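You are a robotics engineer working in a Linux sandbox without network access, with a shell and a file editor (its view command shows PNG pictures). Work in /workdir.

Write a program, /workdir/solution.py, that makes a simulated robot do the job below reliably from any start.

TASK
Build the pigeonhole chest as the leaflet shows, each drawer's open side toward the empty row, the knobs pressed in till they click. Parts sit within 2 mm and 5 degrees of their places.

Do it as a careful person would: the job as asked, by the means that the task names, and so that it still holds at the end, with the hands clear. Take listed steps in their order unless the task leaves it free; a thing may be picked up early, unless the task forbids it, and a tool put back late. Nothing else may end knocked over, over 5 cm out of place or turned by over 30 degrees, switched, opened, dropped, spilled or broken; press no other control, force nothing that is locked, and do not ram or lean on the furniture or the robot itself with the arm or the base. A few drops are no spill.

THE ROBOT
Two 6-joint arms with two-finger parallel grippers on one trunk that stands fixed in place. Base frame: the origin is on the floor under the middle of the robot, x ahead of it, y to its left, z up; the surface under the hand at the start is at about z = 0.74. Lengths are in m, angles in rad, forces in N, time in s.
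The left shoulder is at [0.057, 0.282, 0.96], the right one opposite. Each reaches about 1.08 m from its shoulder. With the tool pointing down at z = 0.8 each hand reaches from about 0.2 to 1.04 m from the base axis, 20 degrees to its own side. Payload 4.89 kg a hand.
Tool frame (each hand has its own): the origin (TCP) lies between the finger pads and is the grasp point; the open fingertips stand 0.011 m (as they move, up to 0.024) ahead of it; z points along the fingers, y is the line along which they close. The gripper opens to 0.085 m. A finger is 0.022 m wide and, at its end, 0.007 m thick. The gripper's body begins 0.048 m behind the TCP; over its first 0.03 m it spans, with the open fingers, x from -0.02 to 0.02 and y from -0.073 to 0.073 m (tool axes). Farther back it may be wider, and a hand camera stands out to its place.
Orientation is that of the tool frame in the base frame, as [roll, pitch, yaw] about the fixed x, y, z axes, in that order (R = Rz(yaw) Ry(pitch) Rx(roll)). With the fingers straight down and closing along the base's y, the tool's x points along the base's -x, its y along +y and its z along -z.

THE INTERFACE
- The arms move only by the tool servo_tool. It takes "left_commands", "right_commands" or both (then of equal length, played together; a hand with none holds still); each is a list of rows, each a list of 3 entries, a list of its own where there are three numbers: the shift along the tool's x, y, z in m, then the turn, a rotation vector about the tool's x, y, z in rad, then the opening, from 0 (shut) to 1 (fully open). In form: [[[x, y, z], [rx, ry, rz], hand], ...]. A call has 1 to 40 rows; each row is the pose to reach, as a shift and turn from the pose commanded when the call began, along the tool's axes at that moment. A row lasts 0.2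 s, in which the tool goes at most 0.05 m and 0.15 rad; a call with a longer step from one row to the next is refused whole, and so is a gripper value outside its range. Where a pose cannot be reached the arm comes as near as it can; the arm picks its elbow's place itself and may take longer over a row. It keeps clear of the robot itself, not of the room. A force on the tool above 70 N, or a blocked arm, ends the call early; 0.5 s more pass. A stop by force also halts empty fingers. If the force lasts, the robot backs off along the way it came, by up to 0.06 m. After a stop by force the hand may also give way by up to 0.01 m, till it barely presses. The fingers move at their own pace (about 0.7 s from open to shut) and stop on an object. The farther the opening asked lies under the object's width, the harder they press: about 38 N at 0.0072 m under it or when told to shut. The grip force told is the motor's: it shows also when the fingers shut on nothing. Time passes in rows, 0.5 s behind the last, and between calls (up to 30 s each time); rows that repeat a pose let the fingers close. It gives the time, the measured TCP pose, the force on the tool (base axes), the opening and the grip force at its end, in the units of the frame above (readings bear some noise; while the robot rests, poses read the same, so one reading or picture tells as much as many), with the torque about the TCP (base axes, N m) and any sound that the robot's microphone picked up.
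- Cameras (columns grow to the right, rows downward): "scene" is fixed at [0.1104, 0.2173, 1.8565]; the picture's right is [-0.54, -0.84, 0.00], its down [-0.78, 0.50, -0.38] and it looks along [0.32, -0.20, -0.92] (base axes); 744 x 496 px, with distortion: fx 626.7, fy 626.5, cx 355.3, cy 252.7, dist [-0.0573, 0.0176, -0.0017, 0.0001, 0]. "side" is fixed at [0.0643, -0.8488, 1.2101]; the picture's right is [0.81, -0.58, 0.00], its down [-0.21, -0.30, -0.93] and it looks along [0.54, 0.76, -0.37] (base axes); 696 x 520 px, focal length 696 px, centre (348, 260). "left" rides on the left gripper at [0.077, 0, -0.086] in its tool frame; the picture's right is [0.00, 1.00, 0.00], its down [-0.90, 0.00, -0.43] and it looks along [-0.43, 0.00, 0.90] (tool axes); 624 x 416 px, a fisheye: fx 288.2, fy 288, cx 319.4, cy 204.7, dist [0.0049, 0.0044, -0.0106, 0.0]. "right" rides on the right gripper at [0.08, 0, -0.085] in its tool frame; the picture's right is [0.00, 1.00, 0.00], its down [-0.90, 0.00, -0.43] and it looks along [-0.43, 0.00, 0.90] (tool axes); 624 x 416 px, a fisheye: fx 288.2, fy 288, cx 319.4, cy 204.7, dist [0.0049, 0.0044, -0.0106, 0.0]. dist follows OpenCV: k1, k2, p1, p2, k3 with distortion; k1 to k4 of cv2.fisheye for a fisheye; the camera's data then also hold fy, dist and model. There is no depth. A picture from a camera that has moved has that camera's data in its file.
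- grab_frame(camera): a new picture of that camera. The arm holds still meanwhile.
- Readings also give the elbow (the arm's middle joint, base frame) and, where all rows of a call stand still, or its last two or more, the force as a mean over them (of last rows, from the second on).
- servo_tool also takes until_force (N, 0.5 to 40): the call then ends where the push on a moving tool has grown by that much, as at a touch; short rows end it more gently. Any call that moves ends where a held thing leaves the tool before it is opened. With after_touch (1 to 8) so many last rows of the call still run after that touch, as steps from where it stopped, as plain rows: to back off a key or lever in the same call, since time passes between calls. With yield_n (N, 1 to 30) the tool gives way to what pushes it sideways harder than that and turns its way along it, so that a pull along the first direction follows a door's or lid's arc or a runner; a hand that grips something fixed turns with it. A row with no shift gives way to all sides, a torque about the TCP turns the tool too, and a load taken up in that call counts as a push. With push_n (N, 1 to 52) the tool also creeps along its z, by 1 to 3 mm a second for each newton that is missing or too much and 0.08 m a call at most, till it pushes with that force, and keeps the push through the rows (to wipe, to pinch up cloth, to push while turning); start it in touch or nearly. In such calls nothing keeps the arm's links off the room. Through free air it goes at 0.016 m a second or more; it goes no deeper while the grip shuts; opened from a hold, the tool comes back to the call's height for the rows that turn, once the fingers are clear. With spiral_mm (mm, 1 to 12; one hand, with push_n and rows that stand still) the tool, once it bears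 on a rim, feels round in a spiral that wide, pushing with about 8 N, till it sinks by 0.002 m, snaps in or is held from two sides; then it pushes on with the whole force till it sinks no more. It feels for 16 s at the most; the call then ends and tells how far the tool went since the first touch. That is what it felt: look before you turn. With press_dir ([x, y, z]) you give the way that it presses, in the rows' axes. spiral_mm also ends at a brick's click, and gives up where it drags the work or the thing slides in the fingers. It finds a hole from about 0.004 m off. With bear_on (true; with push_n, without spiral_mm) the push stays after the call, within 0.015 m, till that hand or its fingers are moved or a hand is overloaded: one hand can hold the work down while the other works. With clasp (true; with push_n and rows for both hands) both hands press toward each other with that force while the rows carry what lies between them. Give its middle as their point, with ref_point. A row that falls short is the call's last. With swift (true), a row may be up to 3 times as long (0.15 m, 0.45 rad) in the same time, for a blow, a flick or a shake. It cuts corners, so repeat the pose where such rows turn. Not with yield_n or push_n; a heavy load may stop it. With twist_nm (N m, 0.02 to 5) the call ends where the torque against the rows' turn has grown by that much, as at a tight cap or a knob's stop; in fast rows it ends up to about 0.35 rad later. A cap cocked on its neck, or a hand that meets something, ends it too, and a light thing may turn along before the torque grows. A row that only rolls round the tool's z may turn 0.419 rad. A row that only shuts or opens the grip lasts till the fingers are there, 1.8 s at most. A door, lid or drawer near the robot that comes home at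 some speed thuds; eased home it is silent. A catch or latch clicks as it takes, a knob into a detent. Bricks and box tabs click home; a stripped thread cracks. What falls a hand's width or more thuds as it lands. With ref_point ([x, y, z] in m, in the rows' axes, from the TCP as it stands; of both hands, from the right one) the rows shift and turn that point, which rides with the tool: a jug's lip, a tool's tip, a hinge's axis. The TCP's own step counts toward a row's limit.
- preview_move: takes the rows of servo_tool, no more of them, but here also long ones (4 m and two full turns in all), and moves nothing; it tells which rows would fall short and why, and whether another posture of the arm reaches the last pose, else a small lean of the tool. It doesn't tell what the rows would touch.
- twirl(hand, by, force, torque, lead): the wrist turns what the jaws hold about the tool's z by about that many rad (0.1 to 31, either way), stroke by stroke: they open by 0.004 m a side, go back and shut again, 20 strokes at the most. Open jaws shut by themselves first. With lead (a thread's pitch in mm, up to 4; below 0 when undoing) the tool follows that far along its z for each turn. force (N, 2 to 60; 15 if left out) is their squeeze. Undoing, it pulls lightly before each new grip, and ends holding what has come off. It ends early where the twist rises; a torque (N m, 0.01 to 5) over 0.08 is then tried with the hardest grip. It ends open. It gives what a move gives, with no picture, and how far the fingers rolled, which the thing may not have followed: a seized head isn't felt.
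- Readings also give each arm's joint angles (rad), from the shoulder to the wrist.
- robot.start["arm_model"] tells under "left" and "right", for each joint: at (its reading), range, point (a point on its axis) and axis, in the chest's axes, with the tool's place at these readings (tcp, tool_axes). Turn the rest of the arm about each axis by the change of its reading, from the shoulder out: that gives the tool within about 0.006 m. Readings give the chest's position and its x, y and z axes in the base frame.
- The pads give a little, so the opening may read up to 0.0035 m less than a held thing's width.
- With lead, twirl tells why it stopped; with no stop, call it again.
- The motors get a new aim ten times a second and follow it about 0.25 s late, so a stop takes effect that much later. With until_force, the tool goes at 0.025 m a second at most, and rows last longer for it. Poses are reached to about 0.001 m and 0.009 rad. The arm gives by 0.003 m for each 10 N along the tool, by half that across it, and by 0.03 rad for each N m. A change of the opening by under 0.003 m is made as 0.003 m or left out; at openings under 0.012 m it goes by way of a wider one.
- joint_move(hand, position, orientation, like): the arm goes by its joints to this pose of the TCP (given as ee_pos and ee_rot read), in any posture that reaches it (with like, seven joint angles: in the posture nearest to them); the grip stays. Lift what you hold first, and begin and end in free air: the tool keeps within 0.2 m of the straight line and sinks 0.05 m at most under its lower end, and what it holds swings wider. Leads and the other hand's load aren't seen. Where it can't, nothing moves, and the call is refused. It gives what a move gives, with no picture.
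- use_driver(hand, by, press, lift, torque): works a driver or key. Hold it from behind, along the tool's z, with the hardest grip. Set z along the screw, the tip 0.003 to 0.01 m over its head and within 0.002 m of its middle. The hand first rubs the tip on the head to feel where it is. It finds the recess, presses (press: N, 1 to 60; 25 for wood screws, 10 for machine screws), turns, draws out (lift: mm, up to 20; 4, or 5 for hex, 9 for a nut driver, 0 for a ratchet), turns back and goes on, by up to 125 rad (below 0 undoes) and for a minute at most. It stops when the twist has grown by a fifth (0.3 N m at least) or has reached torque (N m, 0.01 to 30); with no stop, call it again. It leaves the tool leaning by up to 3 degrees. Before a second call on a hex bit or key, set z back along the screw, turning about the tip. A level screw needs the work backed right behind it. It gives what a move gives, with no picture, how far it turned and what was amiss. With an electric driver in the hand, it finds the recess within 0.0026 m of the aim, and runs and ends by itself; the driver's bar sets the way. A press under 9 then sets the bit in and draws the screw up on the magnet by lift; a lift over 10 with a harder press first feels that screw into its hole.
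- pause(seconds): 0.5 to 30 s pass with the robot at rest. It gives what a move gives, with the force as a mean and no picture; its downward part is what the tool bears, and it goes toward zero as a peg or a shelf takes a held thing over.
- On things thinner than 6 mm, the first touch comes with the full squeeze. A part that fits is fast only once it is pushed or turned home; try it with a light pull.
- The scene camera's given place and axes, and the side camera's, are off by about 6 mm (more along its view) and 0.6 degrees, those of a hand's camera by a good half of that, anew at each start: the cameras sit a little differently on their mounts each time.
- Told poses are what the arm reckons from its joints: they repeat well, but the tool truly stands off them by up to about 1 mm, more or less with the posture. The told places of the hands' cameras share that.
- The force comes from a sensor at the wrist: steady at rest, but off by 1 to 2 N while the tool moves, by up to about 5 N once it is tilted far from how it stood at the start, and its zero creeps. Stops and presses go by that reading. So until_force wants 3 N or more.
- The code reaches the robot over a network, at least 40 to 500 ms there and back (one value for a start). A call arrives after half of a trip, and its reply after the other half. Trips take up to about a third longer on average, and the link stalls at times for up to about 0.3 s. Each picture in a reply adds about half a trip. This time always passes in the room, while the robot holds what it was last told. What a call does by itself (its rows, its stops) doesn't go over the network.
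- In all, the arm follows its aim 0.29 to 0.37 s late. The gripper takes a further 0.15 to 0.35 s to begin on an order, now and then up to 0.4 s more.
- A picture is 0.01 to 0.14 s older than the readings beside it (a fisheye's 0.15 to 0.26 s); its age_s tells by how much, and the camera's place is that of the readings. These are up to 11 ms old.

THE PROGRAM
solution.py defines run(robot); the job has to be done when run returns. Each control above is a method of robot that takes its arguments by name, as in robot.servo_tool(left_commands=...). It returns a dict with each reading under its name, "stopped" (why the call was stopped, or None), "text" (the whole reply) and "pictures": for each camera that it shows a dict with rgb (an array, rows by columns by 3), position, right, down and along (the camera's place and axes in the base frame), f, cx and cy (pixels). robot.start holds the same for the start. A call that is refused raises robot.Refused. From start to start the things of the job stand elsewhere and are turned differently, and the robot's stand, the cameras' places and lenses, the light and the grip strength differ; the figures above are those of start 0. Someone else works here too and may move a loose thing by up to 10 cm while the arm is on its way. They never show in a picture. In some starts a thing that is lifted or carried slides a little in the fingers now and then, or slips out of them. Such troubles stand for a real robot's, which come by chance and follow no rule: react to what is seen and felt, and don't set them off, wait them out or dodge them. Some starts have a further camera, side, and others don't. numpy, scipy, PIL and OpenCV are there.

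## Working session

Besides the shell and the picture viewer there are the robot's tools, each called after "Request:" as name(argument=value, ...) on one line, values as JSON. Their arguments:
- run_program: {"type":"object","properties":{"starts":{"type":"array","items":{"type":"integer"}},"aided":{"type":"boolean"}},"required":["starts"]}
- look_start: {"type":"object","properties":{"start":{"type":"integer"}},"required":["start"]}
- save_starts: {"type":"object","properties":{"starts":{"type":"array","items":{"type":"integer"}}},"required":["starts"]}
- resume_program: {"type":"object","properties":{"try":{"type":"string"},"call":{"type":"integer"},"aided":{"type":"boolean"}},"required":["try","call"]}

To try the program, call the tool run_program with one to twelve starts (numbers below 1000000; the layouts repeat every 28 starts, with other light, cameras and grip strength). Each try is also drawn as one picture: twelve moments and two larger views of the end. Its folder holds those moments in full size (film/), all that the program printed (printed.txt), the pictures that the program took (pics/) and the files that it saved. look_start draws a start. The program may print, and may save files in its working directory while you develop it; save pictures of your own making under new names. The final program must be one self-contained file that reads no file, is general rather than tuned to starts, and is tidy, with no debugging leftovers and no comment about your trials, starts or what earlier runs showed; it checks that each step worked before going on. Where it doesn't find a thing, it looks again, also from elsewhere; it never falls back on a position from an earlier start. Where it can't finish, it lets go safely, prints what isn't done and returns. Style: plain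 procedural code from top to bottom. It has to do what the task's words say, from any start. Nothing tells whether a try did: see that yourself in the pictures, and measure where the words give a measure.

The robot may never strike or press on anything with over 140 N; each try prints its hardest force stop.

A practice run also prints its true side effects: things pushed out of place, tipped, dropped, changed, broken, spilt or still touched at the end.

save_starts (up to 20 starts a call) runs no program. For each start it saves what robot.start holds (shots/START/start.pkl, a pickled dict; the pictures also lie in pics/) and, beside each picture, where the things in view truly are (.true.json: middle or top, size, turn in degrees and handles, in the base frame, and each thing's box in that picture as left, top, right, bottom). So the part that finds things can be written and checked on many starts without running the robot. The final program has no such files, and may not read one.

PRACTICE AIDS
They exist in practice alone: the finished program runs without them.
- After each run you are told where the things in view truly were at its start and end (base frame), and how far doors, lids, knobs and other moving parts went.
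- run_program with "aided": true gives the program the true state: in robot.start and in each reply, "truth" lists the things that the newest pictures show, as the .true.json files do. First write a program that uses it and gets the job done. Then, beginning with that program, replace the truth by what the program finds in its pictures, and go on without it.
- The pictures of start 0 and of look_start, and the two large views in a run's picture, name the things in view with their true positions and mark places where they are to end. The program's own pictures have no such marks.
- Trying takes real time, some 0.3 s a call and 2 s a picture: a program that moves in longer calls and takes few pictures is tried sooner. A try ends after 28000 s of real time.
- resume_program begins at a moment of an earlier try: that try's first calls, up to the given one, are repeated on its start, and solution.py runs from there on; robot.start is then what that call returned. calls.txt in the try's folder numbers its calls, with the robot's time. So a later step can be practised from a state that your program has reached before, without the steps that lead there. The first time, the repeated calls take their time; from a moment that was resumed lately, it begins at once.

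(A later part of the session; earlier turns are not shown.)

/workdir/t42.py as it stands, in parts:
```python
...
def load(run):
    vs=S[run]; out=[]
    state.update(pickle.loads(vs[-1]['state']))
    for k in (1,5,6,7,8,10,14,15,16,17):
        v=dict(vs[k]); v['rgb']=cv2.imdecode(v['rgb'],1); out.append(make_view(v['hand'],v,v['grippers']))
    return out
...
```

Request:
run_program(starts=[176,177,178,179,180,181,182,183,184,185,186,187])

```text
start 176: the program ran to its end; ended at 1869 s after 642 calls; force stops 0; side effects: none; picture: runs/036_start176/film.png
truly, at the start (base frame, m): pigeonhole case middle [0.583, 0.093, 0.782], turned -90.0 degrees; slotted shelf middle [0.56, 0.37, 0.781], turned -90.0 degrees; slotted shelf middle [0.6, 0.37, 0.781], turned -90.0 degrees; slotted upright middle [0.64, 0.37, 0.781], turned -90.0 degrees; slotted upright middle [0.68, 0.37, 0.781], turned -90.0 degrees; small drawer middle [0.752, -0.258, 0.775], turned 18.0 degrees; small drawer middle [0.49, -0.069, 0.775], turned 170.0 degrees; small drawer middle [0.707, -0.161, 0.775], turned -23.0 degrees; small drawer middle [0.604, -0.064, 0.775], turned 160.0 degrees; small drawer middle [0.536, -0.158, 0.775], turned -173.0 degrees; small drawer middle [0.746, -0.366, 0.775], turned -171.0 degrees; edge strip middle [0.442, 0.165, 0.745], turned -89.0 degrees; edge strip middle [0.46, -0.309, 0.745], turned -52.0 degrees; maple knob middle [0.49, 0.536, 0.75], turned 20.0 degrees; maple knob middle [0.604, 0.539, 0.75], turned 163.0 degrees; maple knob middle [0.523, 0.262, 0.75], turned -107.0 degrees
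truly, at the end (base frame, m): pigeonhole case middle [0.582, 0.091, 0.782], turned -90.0 degrees; slotted shelf middle [0.61, 0.091, 0.781], turned 90.0 degrees; slotted shelf middle [0.554, 0.091, 0.781], turned 90.0 degrees; slotted upright middle [0.582, 0.06, 0.781], turned -180.0 degrees; slotted upright middle [0.582, 0.122, 0.781], turned -180.0 degrees; small drawer middle [0.581, 0.029, 0.781], turned -90.0 degrees; small drawer middle [0.638, 0.091, 0.781], turned -90.0 degrees; small drawer middle [0.581, 0.153, 0.781], turned -90.0 degrees; small drawer middle [0.638, 0.028, 0.781], turned -90.0 degrees; small drawer middle [0.637, 0.153, 0.781], turned -90.0 degrees; small drawer middle [0.581, 0.092, 0.781], turned -90.0 degrees; edge strip middle [0.492, 0.091, 0.821], turned -90.0 degrees; edge strip middle [0.672, 0.091, 0.821], turned 90.0 degrees; maple knob middle [0.581, 0.029, 0.823], turned 167.0 degrees; maple knob middle [0.637, 0.153, 0.823], turned 134.0 degrees; maple knob middle [0.581, 0.092, 0.823], turned -161.0 degrees

start 177: the program ran to its end; ended at 1813 s after 701 calls; force stops 0; side effects: none; picture: runs/036_start177/film.png
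truly, at the start (base frame, m): pigeonhole case middle [0.69, -0.081, 0.782], turned -83.0 degrees; slotted shelf middle [0.66, 0.17, 0.781], turned -90.0 degrees; slotted shelf middle [0.7, 0.17, 0.781], turned -90.0 degrees; slotted upright middle [0.74, 0.17, 0.781], turned -90.0 degrees; slotted upright middle [0.78, 0.17, 0.781], turned -90.0 degrees; small drawer middle [0.799, -0.417, 0.775], turned -94.0 degrees; small drawer middle [0.56, -0.548, 0.775], turned 135.0 degrees; small drawer middle [0.765, -0.623, 0.775], turned 143.0 degrees; small drawer middle [0.668, -0.272, 0.775], turned 12.0 degrees; small drawer middle [0.677, -0.421, 0.775], turned -105.0 degrees; small drawer middle [0.561, -0.252, 0.775], turned 89.0 degrees; edge strip middle [0.531, -0.039, 0.745], turned -78.0 degrees; edge strip middle [0.488, -0.326, 0.745], turned -96.0 degrees; maple knob middle [0.679, 0.344, 0.75], turned 120.0 degrees; maple knob middle [0.609, 0.068, 0.75], turned 3.0 degrees; maple knob middle [0.54, 0.348, 0.75], turned -32.0 degrees
truly, at the end (base frame, m): pigeonhole case middle [0.691, -0.082, 0.782], turned -83.0 degrees; slotted shelf middle [0.718, -0.078, 0.781], turned -83.0 degrees; slotted shelf middle [0.662, -0.085, 0.781], turned -83.0 degrees; slotted upright middle [0.694, -0.113, 0.781], turned 7.0 degrees; slotted upright middle [0.687, -0.051, 0.781], turned 7.0 degrees; small drawer middle [0.754, -0.136, 0.781], turned -83.0 degrees; small drawer middle [0.682, -0.02, 0.781], turned -83.0 degrees; small drawer middle [0.698, -0.143, 0.781], turned -83.0 degrees; small drawer middle [0.69, -0.081, 0.781], turned -83.0 degrees; small drawer middle [0.746, -0.075, 0.781], turned -83.0 degrees; small drawer middle [0.738, -0.013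, 0.781], turned -83.0 degrees; edge strip middle [0.601, -0.093, 0.821], turned -83.0 degrees; edge strip middle [0.78, -0.071, 0.821], turned -83.0 degrees; maple knob middle [0.754, -0.136, 0.823], turned 140.0 degrees; maple knob middle [0.69, -0.081, 0.823], turned -162.0 degrees; maple knob middle [0.746, -0.075, 0.823], turned 143.0 degrees
Trouble with the strip: the fingers did not close on the part.
Trouble with the knob: the part slipped out of the fingers.
Trouble with the knob: the knob has turned in the fingers.

start 178: the program ran to its end; ended at 1846 s after 631 calls; force stops 0; side effects: none; picture: runs/036_start178/film.png
truly, at the start (base frame, m): pigeonhole case middle [0.676, 0.07, 0.782], turned -93.0 degrees; slotted shelf middle [0.66, 0.37, 0.781], turned -90.0 degrees; slotted shelf middle [0.7, 0.37, 0.781], turned -90.0 degrees; slotted upright middle [0.74, 0.37, 0.781], turned -90.0 degrees; slotted upright middle [0.78, 0.37, 0.781], turned -90.0 degrees; small drawer middle [0.664, -0.108, 0.775], turned -76.0 degrees; small drawer middle [0.861, -0.205, 0.775], turned -18.0 degrees; small drawer middle [0.708, -0.248, 0.775], turned 9.0 degrees; small drawer middle [0.85, -0.287, 0.775], turned -64.0 degrees; small drawer middle [0.588, -0.224, 0.775], turned 91.0 degrees; small drawer middle [0.757, -0.378, 0.775], turned -33.0 degrees; edge strip middle [0.502, 0.1, 0.745], turned -116.0 degrees; edge strip middle [0.505, -0.259, 0.745], turned -73.0 degrees; maple knob middle [0.832, 0.366, 0.75], turned 96.0 degrees; maple knob middle [0.612, 0.259, 0.75], turned 154.0 degrees; maple knob middle [0.521, 0.466, 0.75], turned 156.0 degrees
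truly, at the end (base frame, m): pigeonhole case middle [0.676, 0.069, 0.782], turned -93.0 degrees; slotted shelf middle [0.704, 0.068, 0.781], turned 87.0 degrees; slotted shelf middle [0.648, 0.071, 0.781], turned 87.0 degrees; slotted upright middle [0.674, 0.039, 0.781], turned 177.0 degrees; slotted upright middle [0.677, 0.1, 0.781], turned 177.0 degrees; small drawer middle [0.729, 0.004, 0.781], turned -93.0 degrees; small drawer middle [0.676, 0.069, 0.781], turned -93.0 degrees; small drawer middle [0.673, 0.008, 0.781], turned -93.0 degrees; small drawer middle [0.732, 0.066, 0.781], turned -93.0 degrees; small drawer middle [0.735, 0.129, 0.781], turned -93.0 degrees; small drawer middle [0.679, 0.131, 0.781], turned -93.0 degrees; edge strip middle [0.766, 0.065, 0.821], turned -93.0 degrees; edge strip middle [0.586, 0.073, 0.821], turned 87.0 degrees; maple knob middle [0.679, 0.131, 0.823], turned -165.0 degrees; maple knob middle [0.729, 0.004, 0.823], turned 158.0 degrees; maple knob middle [0.735, 0.129, 0.823], turned 9.0 degrees
Trouble with the drawer: the part is not where it was.

start 179: the program ran to its end; ended at 1494 s after 587 calls; force stops 0; side effects: none; picture: runs/036_start179/film.png
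truly, at the start (base frame, m): pigeonhole case middle [0.71, -0.019, 0.782], turned -96.0 degrees; slotted shelf middle [0.66, 0.27, 0.781], turned -90.0 degrees; slotted shelf middle [0.7, 0.27, 0.781], turned -90.0 degrees; slotted upright middle [0.74, 0.27, 0.781], turned -90.0 degrees; slotted upright middle [0.78, 0.27, 0.781], turned -90.0 degrees; small drawer middle [0.786, -0.245, 0.775], turned 157.0 degrees; small drawer middle [0.559, -0.189, 0.775], turned -80.0 degrees; small drawer middle [0.623, -0.431, 0.775], turned -76.0 degrees; small drawer middle [0.687, -0.198, 0.775], turned 73.0 degrees; small drawer middle [0.854, -0.409, 0.775], turned -144.0 degrees; small drawer middle [0.589, -0.343, 0.775], turned -119.0 degrees; edge strip middle [0.486, -0.002, 0.745], turned -92.0 degrees; edge strip middle [0.492, -0.408, 0.745], turned 102.0 degrees; maple knob middle [0.743, 0.419, 0.75], turned 62.0 degrees; maple knob middle [0.497, 0.144, 0.75], turned 8.0 degrees; maple knob middle [0.64, 0.14, 0.75], turned -157.0 degrees
truly, at the end (base frame, m): pigeonhole case middle [0.71, -0.019, 0.782], turned -96.0 degrees; slotted shelf middle [0.738, -0.022, 0.781], turned -96.0 degrees; slotted shelf middle [0.682, -0.016, 0.781], turned -96.0 degrees; slotted upright middle [0.706, -0.05, 0.781], turned -6.0 degrees; slotted upright middle [0.713, 0.012, 0.781], turned -6.0 degrees; small drawer middle [0.703, -0.08, 0.781], turned -96.0 degrees; small drawer middle [0.772, 0.037, 0.781], turned -96.0 degrees; small drawer middle [0.759, -0.087, 0.781], turned -96.0 degrees; small drawer middle [0.717, 0.042, 0.781], turned -97.0 degrees; small drawer middle [0.71, -0.019, 0.781], turned -96.0 degrees; small drawer middle [0.765, -0.025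, 0.781], turned -96.0 degrees; edge strip middle [0.799, -0.03, 0.821], turned -96.0 degrees; edge strip middle [0.62, -0.01, 0.821], turned -96.0 degrees; maple knob middle [0.759, -0.087, 0.823], turned 129.0 degrees; maple knob middle [0.765, -0.025, 0.823], turned -140.0 degrees; maple knob middle [0.717, 0.042, 0.823], turned 130.0 degrees
Trouble with the strip: the part is not where it was.

start 180: the program ran to its end; ended at 1516 s after 592 calls; force stops 0; side effects: none; picture: runs/036_start180/film.png
truly, at the start (base frame, m): pigeonhole case middle [0.695, -0.012, 0.782], turned -89.0 degrees; slotted shelf middle [0.66, 0.27, 0.781], turned -90.0 degrees; slotted shelf middle [0.7, 0.27, 0.781], turned -90.0 degrees; slotted upright middle [0.74, 0.27, 0.781], turned -90.0 degrees; slotted upright middle [0.78, 0.27, 0.781], turned -90.0 degrees; small drawer middle [0.672, -0.385, 0.775], turned 179.0 degrees; small drawer middle [0.582, -0.199, 0.775], turned 176.0 degrees; small drawer middle [0.647, -0.297, 0.775], turned 51.0 degrees; small drawer middle [0.753, -0.191, 0.775], turned -73.0 degrees; small drawer middle [0.908, -0.346, 0.775], turned 27.0 degrees; small drawer middle [0.649, -0.474, 0.775], turned -121.0 degrees; edge strip middle [0.56, 0.045, 0.745], turned -87.0 degrees; edge strip middle [0.516, -0.329, 0.745], turned -93.0 degrees; maple knob middle [0.695, 0.145, 0.75], turned 26.0 degrees; maple knob middle [0.75, 0.389, 0.75], turned 84.0 degrees; maple knob middle [0.502, 0.107, 0.75], turned 43.0 degrees
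truly, at the end (base frame, m): pigeonhole case middle [0.695, -0.012, 0.782], turned -89.0 degrees; slotted shelf middle [0.722, -0.012, 0.781], turned -89.0 degrees; slotted shelf middle [0.666, -0.013, 0.781], turned -89.0 degrees; slotted upright middle [0.695, -0.043, 0.781], turned 1.0 degrees; slotted upright middle [0.694, 0.019, 0.781], turned 1.0 degrees; small drawer middle [0.695, -0.012, 0.781], turned -89.0 degrees; small drawer middle [0.693, 0.05, 0.781], turned -89.0 degrees; small drawer middle [0.751, -0.011, 0.781], turned -89.0 degrees; small drawer middle [0.752, -0.073, 0.781], turned -89.0 degrees; small drawer middle [0.695, -0.075, 0.781], turned -89.0 degrees; small drawer middle [0.749, 0.051, 0.781], turned -89.0 degrees; edge strip middle [0.605, -0.014, 0.821], turned -89.0 degrees; edge strip middle [0.785, -0.01, 0.821], turned 91.0 degrees; maple knob middle [0.693, 0.05, 0.823], turned 157.0 degrees; maple knob middle [0.695, -0.012, 0.823], turned 139.0 degrees; maple knob middle [0.751, -0.011, 0.823], turned 144.0 degrees

start 181: the program ran to its end; ended at 2098 s after 710 calls; force stops 0; side effects: none; picture: runs/036_start181/film.png
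truly, at the start (base frame, m): pigeonhole case middle [0.675, -0.05, 0.782], turned -90.0 degrees; slotted shelf middle [0.66, 0.22, 0.781], turned -90.0 degrees; slotted shelf middle [0.7, 0.22, 0.781], turned -90.0 degrees; slotted upright middle [0.74, 0.22, 0.781], turned -90.0 degrees; slotted upright middle [0.78, 0.22, 0.781], turned -90.0 degrees; small drawer middle [0.505, -0.08, 0.775], turned 71.0 degrees; small drawer middle [0.607, -0.294, 0.775], turned 38.0 degrees; small drawer middle [0.627, -0.393, 0.775], turned 45.0 degrees; small drawer middle [0.731, -0.221, 0.775], turned -169.0 degrees; small drawer middle [0.723, -0.445, 0.775], turned 153.0 degrees; small drawer middle [0.882, -0.36, 0.775], turned 11.0 degrees; edge strip middle [0.687, 0.093, 0.745], turned -1.0 degrees; edge strip middle [0.545, -0.295, 0.745], turned -90.0 degrees; maple knob middle [0.827, 0.217, 0.75], turned 146.0 degrees; maple knob middle [0.621, 0.212, 0.756], turned -24.0 degrees; maple knob middle [0.501, 0.157, 0.75], turned -113.0 degrees
truly, at the end (base frame, m): pigeonhole case middle [0.675, -0.051, 0.782], turned -90.0 degrees; slotted shelf middle [0.703, -0.051, 0.781], turned -90.0 degrees; slotted shelf middle [0.646, -0.051, 0.781], turned -90.0 degrees; slotted upright middle [0.675, -0.081, 0.781], turned 0.0 degrees; slotted upright middle [0.675, -0.019, 0.781], turned 0.0 degrees; small drawer middle [0.731, -0.051, 0.781], turned -90.0 degrees; small drawer middle [0.731, -0.112, 0.781], turned -90.0 degrees; small drawer middle [0.731, 0.012, 0.781], turned -90.0 degrees; small drawer middle [0.674, -0.05, 0.781], turned -90.0 degrees; small drawer middle [0.674, 0.011, 0.781], turned -90.0 degrees; small drawer middle [0.675, -0.112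, 0.781], turned -90.0 degrees; edge strip middle [0.585, -0.051, 0.821], turned -90.0 degrees; edge strip middle [0.765, -0.05, 0.821], turned -90.0 degrees; maple knob middle [0.674, 0.011, 0.823], turned 101.0 degrees; maple knob middle [0.675, -0.112, 0.823], turned 78.0 degrees; maple knob middle [0.731, -0.112, 0.823], turned 145.0 degrees
Trouble with the knob: the part is not where it was.
Trouble with the knob: the part is not where it was.
Trouble with the knob: the part is not where it was.

start 182: the program ran to its end; ended at 1708 s after 602 calls; force stops 0; side effects: none; picture: runs/036_start182/film.png
truly, at the start (base frame, m): pigeonhole case middle [0.516, -0.106, 0.782], turned -98.0 degrees; slotted shelf middle [0.51, 0.17, 0.781], turned -90.0 degrees; slotted shelf middle [0.55, 0.17, 0.781], turned -90.0 degrees; slotted upright middle [0.59, 0.17, 0.781], turned -90.0 degrees; slotted upright middle [0.63, 0.17, 0.781], turned -90.0 degrees; small drawer middle [0.639, -0.589, 0.775], turned 5.0 degrees; small drawer middle [0.58, -0.284, 0.775], turned -51.0 degrees; small drawer middle [0.637, -0.392, 0.775], turned -18.0 degrees; small drawer middle [0.523, -0.45, 0.775], turned 91.0 degrees; small drawer middle [0.463, -0.542, 0.775], turned 47.0 degrees; small drawer middle [0.723, -0.416, 0.775], turned -160.0 degrees; edge strip middle [0.346, -0.122, 0.745], turned -101.0 degrees; edge strip middle [0.366, -0.416, 0.745], turned 81.0 degrees; maple knob middle [0.439, 0.291, 0.75], turned 155.0 degrees; maple knob middle [0.337, 0.069, 0.75], turned 40.0 degrees; maple knob middle [0.35, 0.31, 0.75], turned 15.0 degrees
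truly, at the end (base frame, m): pigeonhole case middle [0.517, -0.106, 0.782], turned -98.0 degrees; slotted shelf middle [0.544, -0.11, 0.781], turned -98.0 degrees; slotted shelf middle [0.489, -0.102, 0.781], turned -98.0 degrees; slotted upright middle [0.512, -0.136, 0.781], turned 172.0 degrees; slotted upright middle [0.521, -0.075, 0.781], turned 172.0 degrees; small drawer middle [0.525, -0.044, 0.781], turned -98.0 degrees; small drawer middle [0.564, -0.175, 0.781], turned -98.0 degrees; small drawer middle [0.508, -0.166, 0.781], turned -98.0 degrees; small drawer middle [0.573, -0.114, 0.781], turned -98.0 degrees; small drawer middle [0.581, -0.053, 0.781], turned -98.0 degrees; small drawer middle [0.517, -0.106, 0.781], turned -98.0 degrees; edge strip middle [0.428, -0.093, 0.821], turned -98.0 degrees; edge strip middle [0.606, -0.118, 0.821], turned -98.0 degrees; maple knob middle [0.564, -0.175, 0.823], turned 124.0 degrees; maple knob middle [0.581, -0.053, 0.823], turned 124.0 degrees; maple knob middle [0.508, -0.166, 0.823], turned 154.0 degrees

start 183: the program ran to its end; ended at 1697 s after 628 calls; force stops 0; side effects: none; picture: runs/036_start183/film.png
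truly, at the start (base frame, m): pigeonhole case middle [0.525, -0.05, 0.782], turned -90.0 degrees; slotted shelf middle [0.51, 0.22, 0.781], turned -90.0 degrees; slotted shelf middle [0.55, 0.22, 0.781], turned -90.0 degrees; slotted upright middle [0.59, 0.22, 0.781], turned -90.0 degrees; slotted upright middle [0.63, 0.22, 0.781], turned -90.0 degrees; small drawer middle [0.613, -0.513, 0.775], turned -153.0 degrees; small drawer middle [0.386, -0.527, 0.775], turned 1.0 degrees; small drawer middle [0.444, -0.317, 0.775], turned 138.0 degrees; small drawer middle [0.65, -0.361, 0.775], turned 136.0 degrees; small drawer middle [0.551, -0.245, 0.775], turned 119.0 degrees; small drawer middle [0.561, -0.419, 0.775], turned 2.0 degrees; edge strip middle [0.367, 0.017, 0.745], turned -110.0 degrees; edge strip middle [0.365, -0.314, 0.745], turned -96.0 degrees; maple knob middle [0.471, 0.243, 0.75], turned -64.0 degrees; maple knob middle [0.446, 0.113, 0.75], turned -71.0 degrees; maple knob middle [0.385, 0.311, 0.75], turned 139.0 degrees
truly, at the end (base frame, m): pigeonhole case middle [0.525, -0.05, 0.782], turned -90.0 degrees; slotted shelf middle [0.553, -0.05, 0.781], turned -90.0 degrees; slotted shelf middle [0.497, -0.05, 0.781], turned -90.0 degrees; slotted upright middle [0.525, -0.08, 0.781], turned 180.0 degrees; slotted upright middle [0.525, -0.018, 0.781], turned 180.0 degrees; small drawer middle [0.581, -0.05, 0.781], turned -90.0 degrees; small drawer middle [0.581, -0.111, 0.781], turned -90.0 degrees; small drawer middle [0.524, 0.012, 0.781], turned -90.0 degrees; small drawer middle [0.525, -0.049, 0.781], turned -90.0 degrees; small drawer middle [0.58, 0.013, 0.781], turned -90.0 degrees; small drawer middle [0.525, -0.112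, 0.781], turned -90.0 degrees; edge strip middle [0.435, -0.05, 0.821], turned -90.0 degrees; edge strip middle [0.615, -0.05, 0.821], turned 90.0 degrees; maple knob middle [0.525, -0.112, 0.823], turned 103.0 degrees; maple knob middle [0.581, -0.05, 0.823], turned -137.0 degrees; maple knob middle [0.524, 0.012, 0.823], turned 121.0 degrees
Trouble with the knob: the part is not where it was.

start 184: the program ran to its end; ended at 1600 s after 596 calls; force stops 0; side effects: none; picture: runs/036_start184/film.png
truly, at the start (base frame, m): pigeonhole case middle [0.635, 0.069, 0.782], turned 84.0 degrees; slotted shelf middle [0.61, 0.32, 0.781], turned -90.0 degrees; slotted shelf middle [0.65, 0.32, 0.781], turned -90.0 degrees; slotted upright middle [0.69, 0.32, 0.781], turned -90.0 degrees; slotted upright middle [0.73, 0.32, 0.781], turned -90.0 degrees; small drawer middle [0.508, -0.099, 0.775], turned 21.0 degrees; small drawer middle [0.544, -0.203, 0.775], turned -171.0 degrees; small drawer middle [0.64, -0.168, 0.775], turned 60.0 degrees; small drawer middle [0.812, -0.299, 0.775], turned 178.0 degrees; small drawer middle [0.585, -0.401, 0.775], turned 21.0 degrees; small drawer middle [0.633, -0.282, 0.775], turned -130.0 degrees; edge strip middle [0.485, 0.061, 0.745], turned 93.0 degrees; edge strip middle [0.452, -0.376, 0.745], turned -97.0 degrees; maple knob middle [0.502, 0.465, 0.75], turned -79.0 degrees; maple knob middle [0.824, 0.296, 0.75], turned 162.0 degrees; maple knob middle [0.495, 0.221, 0.75], turned 47.0 degrees
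truly, at the end (base frame, m): pigeonhole case middle [0.634, 0.069, 0.782], turned 84.0 degrees; slotted shelf middle [0.662, 0.066, 0.781], turned 84.0 degrees; slotted shelf middle [0.606, 0.072, 0.781], turned 84.0 degrees; slotted upright middle [0.631, 0.039, 0.781], turned 174.0 degrees; slotted upright middle [0.638, 0.1, 0.781], turned 174.0 degrees; small drawer middle [0.697, 0.125, 0.781], turned -96.0 degrees; small drawer middle [0.641, 0.131, 0.781], turned -96.0 degrees; small drawer middle [0.683, 0.001, 0.781], turned -96.0 degrees; small drawer middle [0.627, 0.008, 0.781], turned -96.0 degrees; small drawer middle [0.634, 0.069, 0.781], turned -96.0 degrees; small drawer middle [0.69, 0.064, 0.781], turned -96.0 degrees; edge strip middle [0.545, 0.079, 0.821], turned 84.0 degrees; edge strip middle [0.724, 0.059, 0.821], turned 84.0 degrees; maple knob middle [0.697, 0.125, 0.823], turned 127.0 degrees; maple knob middle [0.627, 0.008, 0.823], turned 146.0 degrees; maple knob middle [0.641, 0.131, 0.823], turned 126.0 degrees

start 185: the program ran to its end; ended at 1619 s after 630 calls; force stops 0; side effects: none; picture: runs/036_start185/film.png
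truly, at the start (base frame, m): pigeonhole case middle [0.603, 0.079, 0.782], turned 8.0 degrees; slotted shelf middle [0.56, 0.37, 0.781], turned -90.0 degrees; slotted shelf middle [0.6, 0.37, 0.781], turned -90.0 degrees; slotted upright middle [0.64, 0.37, 0.781], turned -90.0 degrees; slotted upright middle [0.68, 0.37, 0.781], turned -90.0 degrees; small drawer middle [0.661, -0.107, 0.775], turned 74.0 degrees; small drawer middle [0.433, -0.321, 0.775], turned -146.0 degrees; small drawer middle [0.737, -0.318, 0.775], turned -85.0 degrees; small drawer middle [0.55, -0.128, 0.775], turned -63.0 degrees; small drawer middle [0.59, -0.372, 0.775], turned -84.0 degrees; small drawer middle [0.551, -0.273, 0.775], turned 47.0 degrees; edge strip middle [0.383, 0.169, 0.745], turned -93.0 degrees; edge strip middle [0.396, -0.085, 0.745], turned 83.0 degrees; maple knob middle [0.545, 0.511, 0.75], turned 173.0 degrees; maple knob middle [0.526, 0.239, 0.75], turned -45.0 degrees; maple knob middle [0.644, 0.517, 0.75], turned 74.0 degrees
truly, at the end (base frame, m): pigeonhole case middle [0.603, 0.079, 0.782], turned 8.0 degrees; slotted shelf middle [0.607, 0.051, 0.781], turned -172.0 degrees; slotted shelf middle [0.599, 0.107, 0.781], turned -172.0 degrees; slotted upright middle [0.573, 0.074, 0.781], turned 98.0 degrees; slotted upright middle [0.634, 0.083, 0.781], turned 98.0 degrees; small drawer middle [0.665, 0.088, 0.781], turned -172.0 degrees; small drawer middle [0.603, 0.079, 0.781], turned -172.0 degrees; small drawer middle [0.55, 0.015, 0.781], turned -172.0 degrees; small drawer middle [0.673, 0.032, 0.781], turned -172.0 degrees; small drawer middle [0.611, 0.024, 0.781], turned -172.0 degrees; small drawer middle [0.542, 0.071, 0.781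], turned -172.0 degrees; edge strip middle [0.616, -0.011, 0.821], turned -172.0 degrees; edge strip middle [0.59, 0.167, 0.821], turned -171.0 degrees; maple knob middle [0.673, 0.032, 0.823], turned 143.0 degrees; maple knob middle [0.665, 0.088, 0.823], turned 145.0 degrees; maple knob middle [0.611, 0.024, 0.823], turned 143.0 degrees
Trouble with the knob: the part slipped out of the fingers.

start 186: the program ran to its end; ended at 2189 s after 784 calls; force stops 0; side effects: none; picture: runs/036_start186/film.png
truly, at the start (base frame, m): pigeonhole case middle [0.504, -0.01, 0.782], turned 178.0 degrees; slotted shelf middle [0.51, 0.22, 0.781], turned -90.0 degrees; slotted shelf middle [0.55, 0.22, 0.781], turned -90.0 degrees; slotted upright middle [0.59, 0.22, 0.781], turned -90.0 degrees; slotted upright middle [0.63, 0.22, 0.781], turned -90.0 degrees; small drawer middle [0.484, -0.221, 0.775], turned -120.0 degrees; small drawer middle [0.581, -0.566, 0.775], turned -142.0 degrees; small drawer middle [0.525, -0.403, 0.775], turned 77.0 degrees; small drawer middle [0.6, -0.254, 0.775], turned 70.0 degrees; small drawer middle [0.641, -0.358, 0.775], turned 13.0 degrees; small drawer middle [0.432, -0.39, 0.775], turned -110.0 degrees; edge strip middle [0.348, -0.084, 0.745], turned -92.0 degrees; edge strip middle [0.339, -0.328, 0.745], turned -77.0 degrees; maple knob middle [0.338, 0.079, 0.75], turned 78.0 degrees; maple knob middle [0.471, 0.163, 0.75], turned -38.0 degrees; maple knob middle [0.713, 0.245, 0.75], turned -13.0 degrees
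truly, at the end (base frame, m): pigeonhole case middle [0.505, -0.01, 0.782], turned 178.0 degrees; slotted shelf middle [0.506, 0.018, 0.781], turned 178.0 degrees; slotted shelf middle [0.503, -0.039, 0.781], turned 178.0 degrees; slotted upright middle [0.536, -0.012, 0.781], turned -92.0 degrees; slotted upright middle [0.474, -0.009, 0.781], turned -92.0 degrees; small drawer middle [0.505, -0.011, 0.781], turned -3.0 degrees; small drawer middle [0.569, 0.044, 0.781], turned -2.0 degrees; small drawer middle [0.445, 0.048, 0.781], turned -2.0 degrees; small drawer middle [0.443, -0.008, 0.781], turned -2.0 degrees; small drawer middle [0.567, -0.013, 0.781], turned -2.0 degrees; small drawer middle [0.508, 0.045, 0.781], turned -2.0 degrees; edge strip middle [0.508, 0.08, 0.821], turned -2.0 degrees; edge strip middle [0.501, -0.1, 0.821], turned -2.0 degrees; maple knob middle [0.508, 0.045, 0.823], turned -136.0 degrees; maple knob middle [0.445, 0.048, 0.823], turned 94.0 degrees; maple knob middle [0.505, -0.011, 0.823], turned 158.0 degrees
Trouble with the strip: the part could not be lined up.
Trouble with the strip: the part slipped out of the fingers.
Trouble with the knob: the part is not where it was.
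Trouble with the knob: the part slipped out of the fingers.
Trouble with the knob: the knob has turned in the fingers.

start 187: the program ran to its end; ended at 1760 s after 639 calls; force stops 0; side effects: none; picture: runs/036_start187/film.png
truly, at the start (base frame, m): pigeonhole case middle [0.67, -0.059, 0.782], turned -90.0 degrees; slotted shelf middle [0.61, 0.22, 0.781], turned -90.0 degrees; slotted shelf middle [0.65, 0.22, 0.781], turned -90.0 degrees; slotted upright middle [0.69, 0.22, 0.781], turned -90.0 degrees; slotted upright middle [0.73, 0.22, 0.781], turned -90.0 degrees; small drawer middle [0.543, -0.239, 0.775], turned 117.0 degrees; small drawer middle [0.582, -0.442, 0.775], turned -140.0 degrees; small drawer middle [0.689, -0.475, 0.775], turned -90.0 degrees; small drawer middle [0.711, -0.216, 0.775], turned -73.0 degrees; small drawer middle [0.731, -0.352, 0.775], turned 87.0 degrees; small drawer middle [0.481, -0.515, 0.775], turned 11.0 degrees; edge strip middle [0.542, 0.009, 0.745], turned 92.0 degrees; edge strip middle [0.47, -0.288, 0.745], turned 93.0 degrees; maple knob middle [0.428, 0.219, 0.749], turned 124.0 degrees; maple knob middle [0.444, 0.278, 0.75], turned 166.0 degrees; maple knob middle [0.77, 0.195, 0.75], turned -161.0 degrees
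truly, at the end (base frame, m): pigeonhole case middle [0.67, -0.06, 0.782], turned -90.0 degrees; slotted shelf middle [0.698, -0.06, 0.781], turned -90.0 degrees; slotted shelf middle [0.641, -0.06, 0.781], turned -90.0 degrees; slotted upright middle [0.67, -0.091, 0.781], turned 0.0 degrees; slotted upright middle [0.67, -0.028, 0.781], turned 0.0 degrees; small drawer middle [0.725, 0.002, 0.781], turned -90.0 degrees; small drawer middle [0.726, -0.06, 0.781], turned -90.0 degrees; small drawer middle [0.726, -0.122, 0.781], turned -90.0 degrees; small drawer middle [0.669, -0.121, 0.781], turned -90.0 degrees; small drawer middle [0.67, 0.003, 0.781], turned -90.0 degrees; small drawer middle [0.67, -0.059, 0.781], turned -90.0 degrees; edge strip middle [0.58, -0.059, 0.821], turned 90.0 degrees; edge strip middle [0.76, -0.06, 0.821], turned 90.0 degrees; maple knob middle [0.726, -0.122, 0.823], turned -10.0 degrees; maple knob middle [0.67, -0.059, 0.823], turned 170.0 degrees; maple knob middle [0.67, 0.003, 0.823], turned 167.0 degrees
Trouble with the drawer: the part is not where it was.
```

View /workdir/runs/036_start184/film.png

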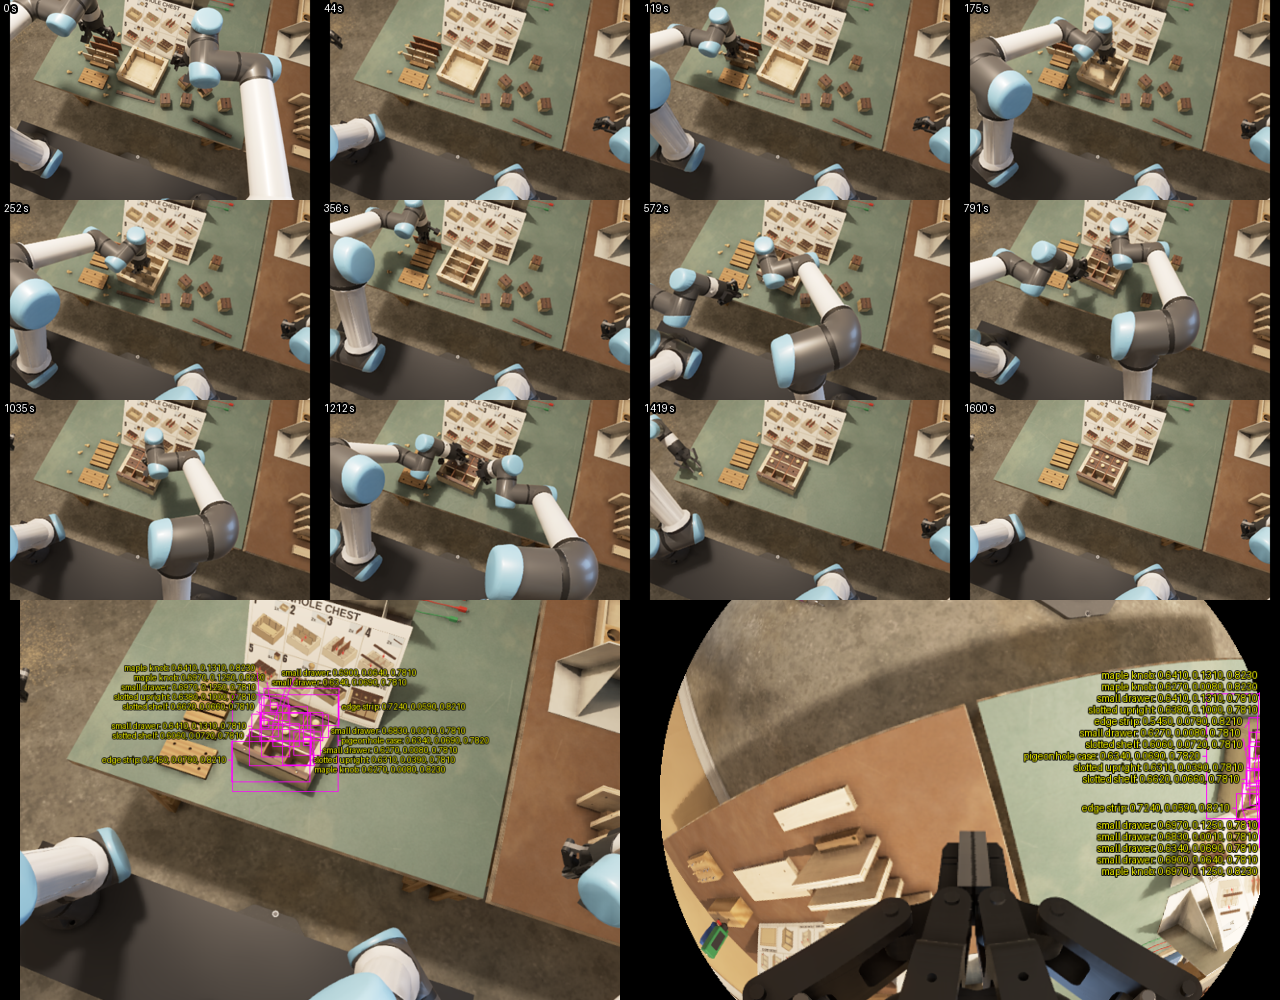

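Request:
look_start(start=184)

```text
time_s: 0.0
left_ee_pos: [0.5926, 0.2414, 1.0476]
left_ee_rot: [3.141, 0.0, -3.142]
left_wrist_force: [0.0, 0.0, 0.0]
left_torque: [0.0, 0.0, 0.0]
left_grip_width: 0.0853
left_gripper_force: 0.1
left_joint angles: [0.082, 0.152, 0.0, 1.653, 1.803, 1.571, 0.082]
left_elbow: [0.1231, 0.408, 1.38]
right_ee_pos: [0.5363, -0.1626, 1.0995]
right_ee_rot: [-3.139, -0.002, 3.141]
right_wrist_force: [0.0, 0.0, 0.0]
right_torque: [0.0, 0.0, 0.0]
right_grip_width: 0.0853
right_gripper_force: 0.1
right_joint angles: [0.246, 0.084, 0.0, 1.595, 1.676, 1.571, 0.246]
right_elbow: [0.0921, -0.405, 1.3839]
chest position: [-0.0001, -0.0001, 0.96]
chest axes: [[1.0, 0.0, 0.0], [0.0, 1.0, 0.0], [0.0, 0.0, 1.0]]
pictures: runs/037_start184/pics/000_scene.png, runs/037_start184/pics/000_right.png, runs/037_start184/pics/000_left.png, runs/037_start184/pics/000_side.png
```

```bash
cd /workdir; ls; ls runs/036_start184 runs/036_start184/film; ls v | head -80; cat runs/036_start184/printed.txt; tail -5 runs/036_start184/calls.txt | cut -c1-300
```

```text
__pycache__
_res.py
ba.py
ba2.py
ba3.py
cal
cal.pkl
col.py
crop.py
dbg.py
dev.py
drop.py
ds
ds.py
e1.py
e2.py
ed.py
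exp1.py
exp2.py
exp3.py
final.py
kin.py
ld.py
lg.sh
lib.py
mk.sh
mkfinal.py
o1.txt
o2.txt
p1.py
p2.py
pics
rs.py
rs2.py
runs
sc_click.py
sc_head.py
sc_pull.py
sc_topple.py
shots
solution.py
src
src_015
src_016b
src_021
src_023
src_035
src_036
st1.py
start0
surveys.pkl
t1.py
t10.py
t11.py
t12.py
t13.py
t14.py
t15.py
t16.py
t17.py
t18.py
t19.py
t2.py
t20.py
t21.py
t22.py
t23.py
t24.py
t25.py
t26.py
t27.py
t28.py
t29.py
t3.py
t30.py
t31.py
t32.py
t33.py
t34.py
t35.py
t36.py
t37.py
t38.py
t39.py
t4.py
t40.py
t41.py
t42.py
t43.py
t5.py
t6.py
t7.py
t8.py
t9.py
v
runs/036_start184:
calls.txt
film
film.png
pics
printed.txt
solution.py

runs/036_start184/film:
00_0s.png
01_44s.png
02_119s.png
03_175s.png
04_252s.png
05_356s.png
06_572s.png
07_791s.png
08_1035s.png
09_1212s.png
10_1419s.png
11_1600s.png
a.png
b.png
c.png
d.png
m0.png
m1.png
m2.png
m3.png
m4.png
m5.png
m6.png
p1.txt
p2.txt
592 1590.5 s servo_tool
593 1592.0 s servo_tool
594 1593.4 s servo_tool
595 1594.8 s servo_tool
596 1599.8 s servo_tool
```

View /workdir/runs/037_start184/pics/000_scene.png

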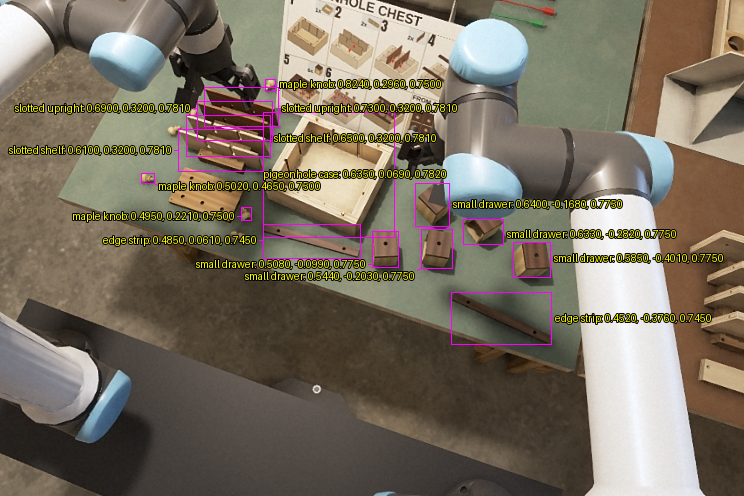

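```bash
cd /workdir && ls runs/036_start184/pics | head -30; cat runs/037_start184/pics/000_scene.json | head -c 1500; ls runs/037_start184 runs/037_start184/pics
```

```text
000_left.json
000_left.png
000_right.json
000_right.png
000_scene.json
000_scene.png
000_side.json
000_side.png
004_right.json
004_right.png
006_right.json
006_right.png
009_right.json
009_right.png
011_right.json
011_right.png
014_right.json
014_right.png
017_right.json
017_right.png
019_right.json
019_right.png
022_right.json
022_right.png
024_right.json
024_right.png
028_left.json
028_left.png
031_left.json
031_left.png
{"position": [0.1557, -0.1438, 1.8147], "right": [0.3226, -0.9465, 0.0], "down": [-0.8981, -0.3061, -0.3157], "along": [0.2988, 0.1019, -0.9489], "f": 516.0, "cx": 355.3, "cy": 252.7, "fy": 515.9, "dist": [-0.0573, 0.0176, -0.0017, 0.0001, 0], "model": "radial", "age_s": 0.107}runs/037_start184:
pics

runs/037_start184/pics:
000_left.json
000_left.png
000_right.json
000_right.png
000_scene.json
000_scene.png
000_side.json
000_side.png
```

```bash
cd /workdir && cat > t44.py <<'EOF'
from lib import *
import json
def pic(path):
    d=json.load(open(path+'.json')); d['rgb']=cv2.imread(path+'.png')[...,::-1].copy(); return d
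run='runs/036_start184/pics/'
files=sorted(glob.glob(run+'*_right.png')+glob.glob(run+'*_left.png'))
ims=[cv2.imread(f) for f in files[2:22]]
ims=[cv2.putText(cv2.resize(i,None,fx=.5,fy=.5,interpolation=cv2.INTER_AREA),f.split('/')[-1],(5,15),0,.5,(0,255,255)) for i,f in zip(ims,files[2:22])]
cv2.imwrite('v/a.png',np.vstack([np.hstack(ims[k:k+5]) for k in range(0,20,5)]))
EOF
python t44.py
```

```text
(no output)
```

View /workdir/v/a.png

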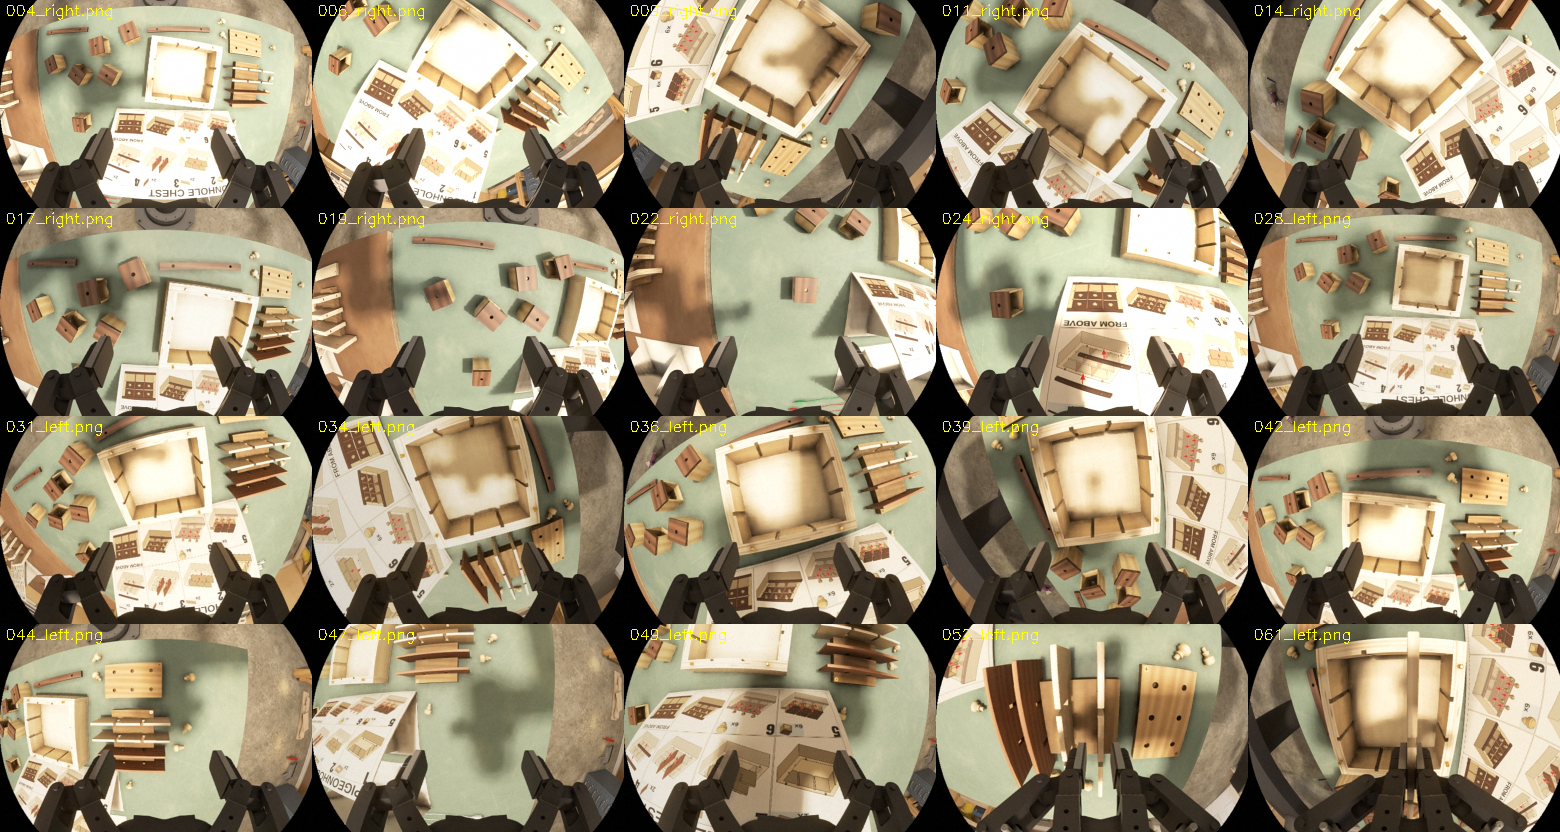

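```bash
cd /workdir && cat > ends.py <<'EOF'
import sys,glob,json,cv2,numpy as np
tiles=[]
for d in sorted(glob.glob('runs/%s_start*'%sys.argv[1])):
    im=cv2.imread(sorted(glob.glob(d+'/film/11_*.png'))[-1]); c=json.load(open(d+'/pics/000_scene.json'))
    R=np.array([c['right'],c['down'],c['along']]); p=np.array(c['position'])
    xs=np.linspace(0.95,0.3,325); ys=np.linspace(0.38,-0.38,380)
    P=np.stack(np.broadcast_arrays(xs[:,None],ys[None],0.82),-1).reshape(-1,3)
    uv,_=cv2.projectPoints((P-p)@R.T,np.zeros(3),np.zeros(3),np.array([[c['f'],0,c['cx']],[0,c['fy'],c['cy']],[0,0,1]]),np.array(c['dist'],float))
    uv=(uv.reshape(325,380,2)*im.shape[1]/744).astype(np.float32)
    t=cv2.remap(im,uv[...,0],uv[...,1],cv2.INTER_CUBIC); cv2.putText(t,d.split('start')[1],(5,20),0,.7,(0,255,255),2); tiles.append(t)
while len(tiles)%4: tiles.append(tiles[0]*0)
cv2.imwrite('v/a.png',np.vstack([np.hstack(tiles[k:k+4]) for k in range(0,len(tiles),4)]))
EOF
python ends.py 036; for d in runs/036_start*; do echo $d $(grep -ci 'snap\|click' $d/calls.txt) $(wc -l < $d/printed.txt); done; head -3 runs/036_start176/calls.txt; ls runs/036_start176/pics | grep -v png | tail -3
```

```text
runs/036_start176 0 0
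runs/036_start177 0 3
runs/036_start178 0 1
runs/036_start179 0 1
runs/036_start180 0 0
runs/036_start181 0 3
runs/036_start182 0 0
runs/036_start183 0 1
runs/036_start184 0 0
runs/036_start185 0 1
runs/036_start186 0 5
runs/036_start187 0 1
1 3.6 s servo_tool
2 6.9 s servo_tool
3 7.3 s grab_frame
687_right.json
691_left.json
692_right.json
```

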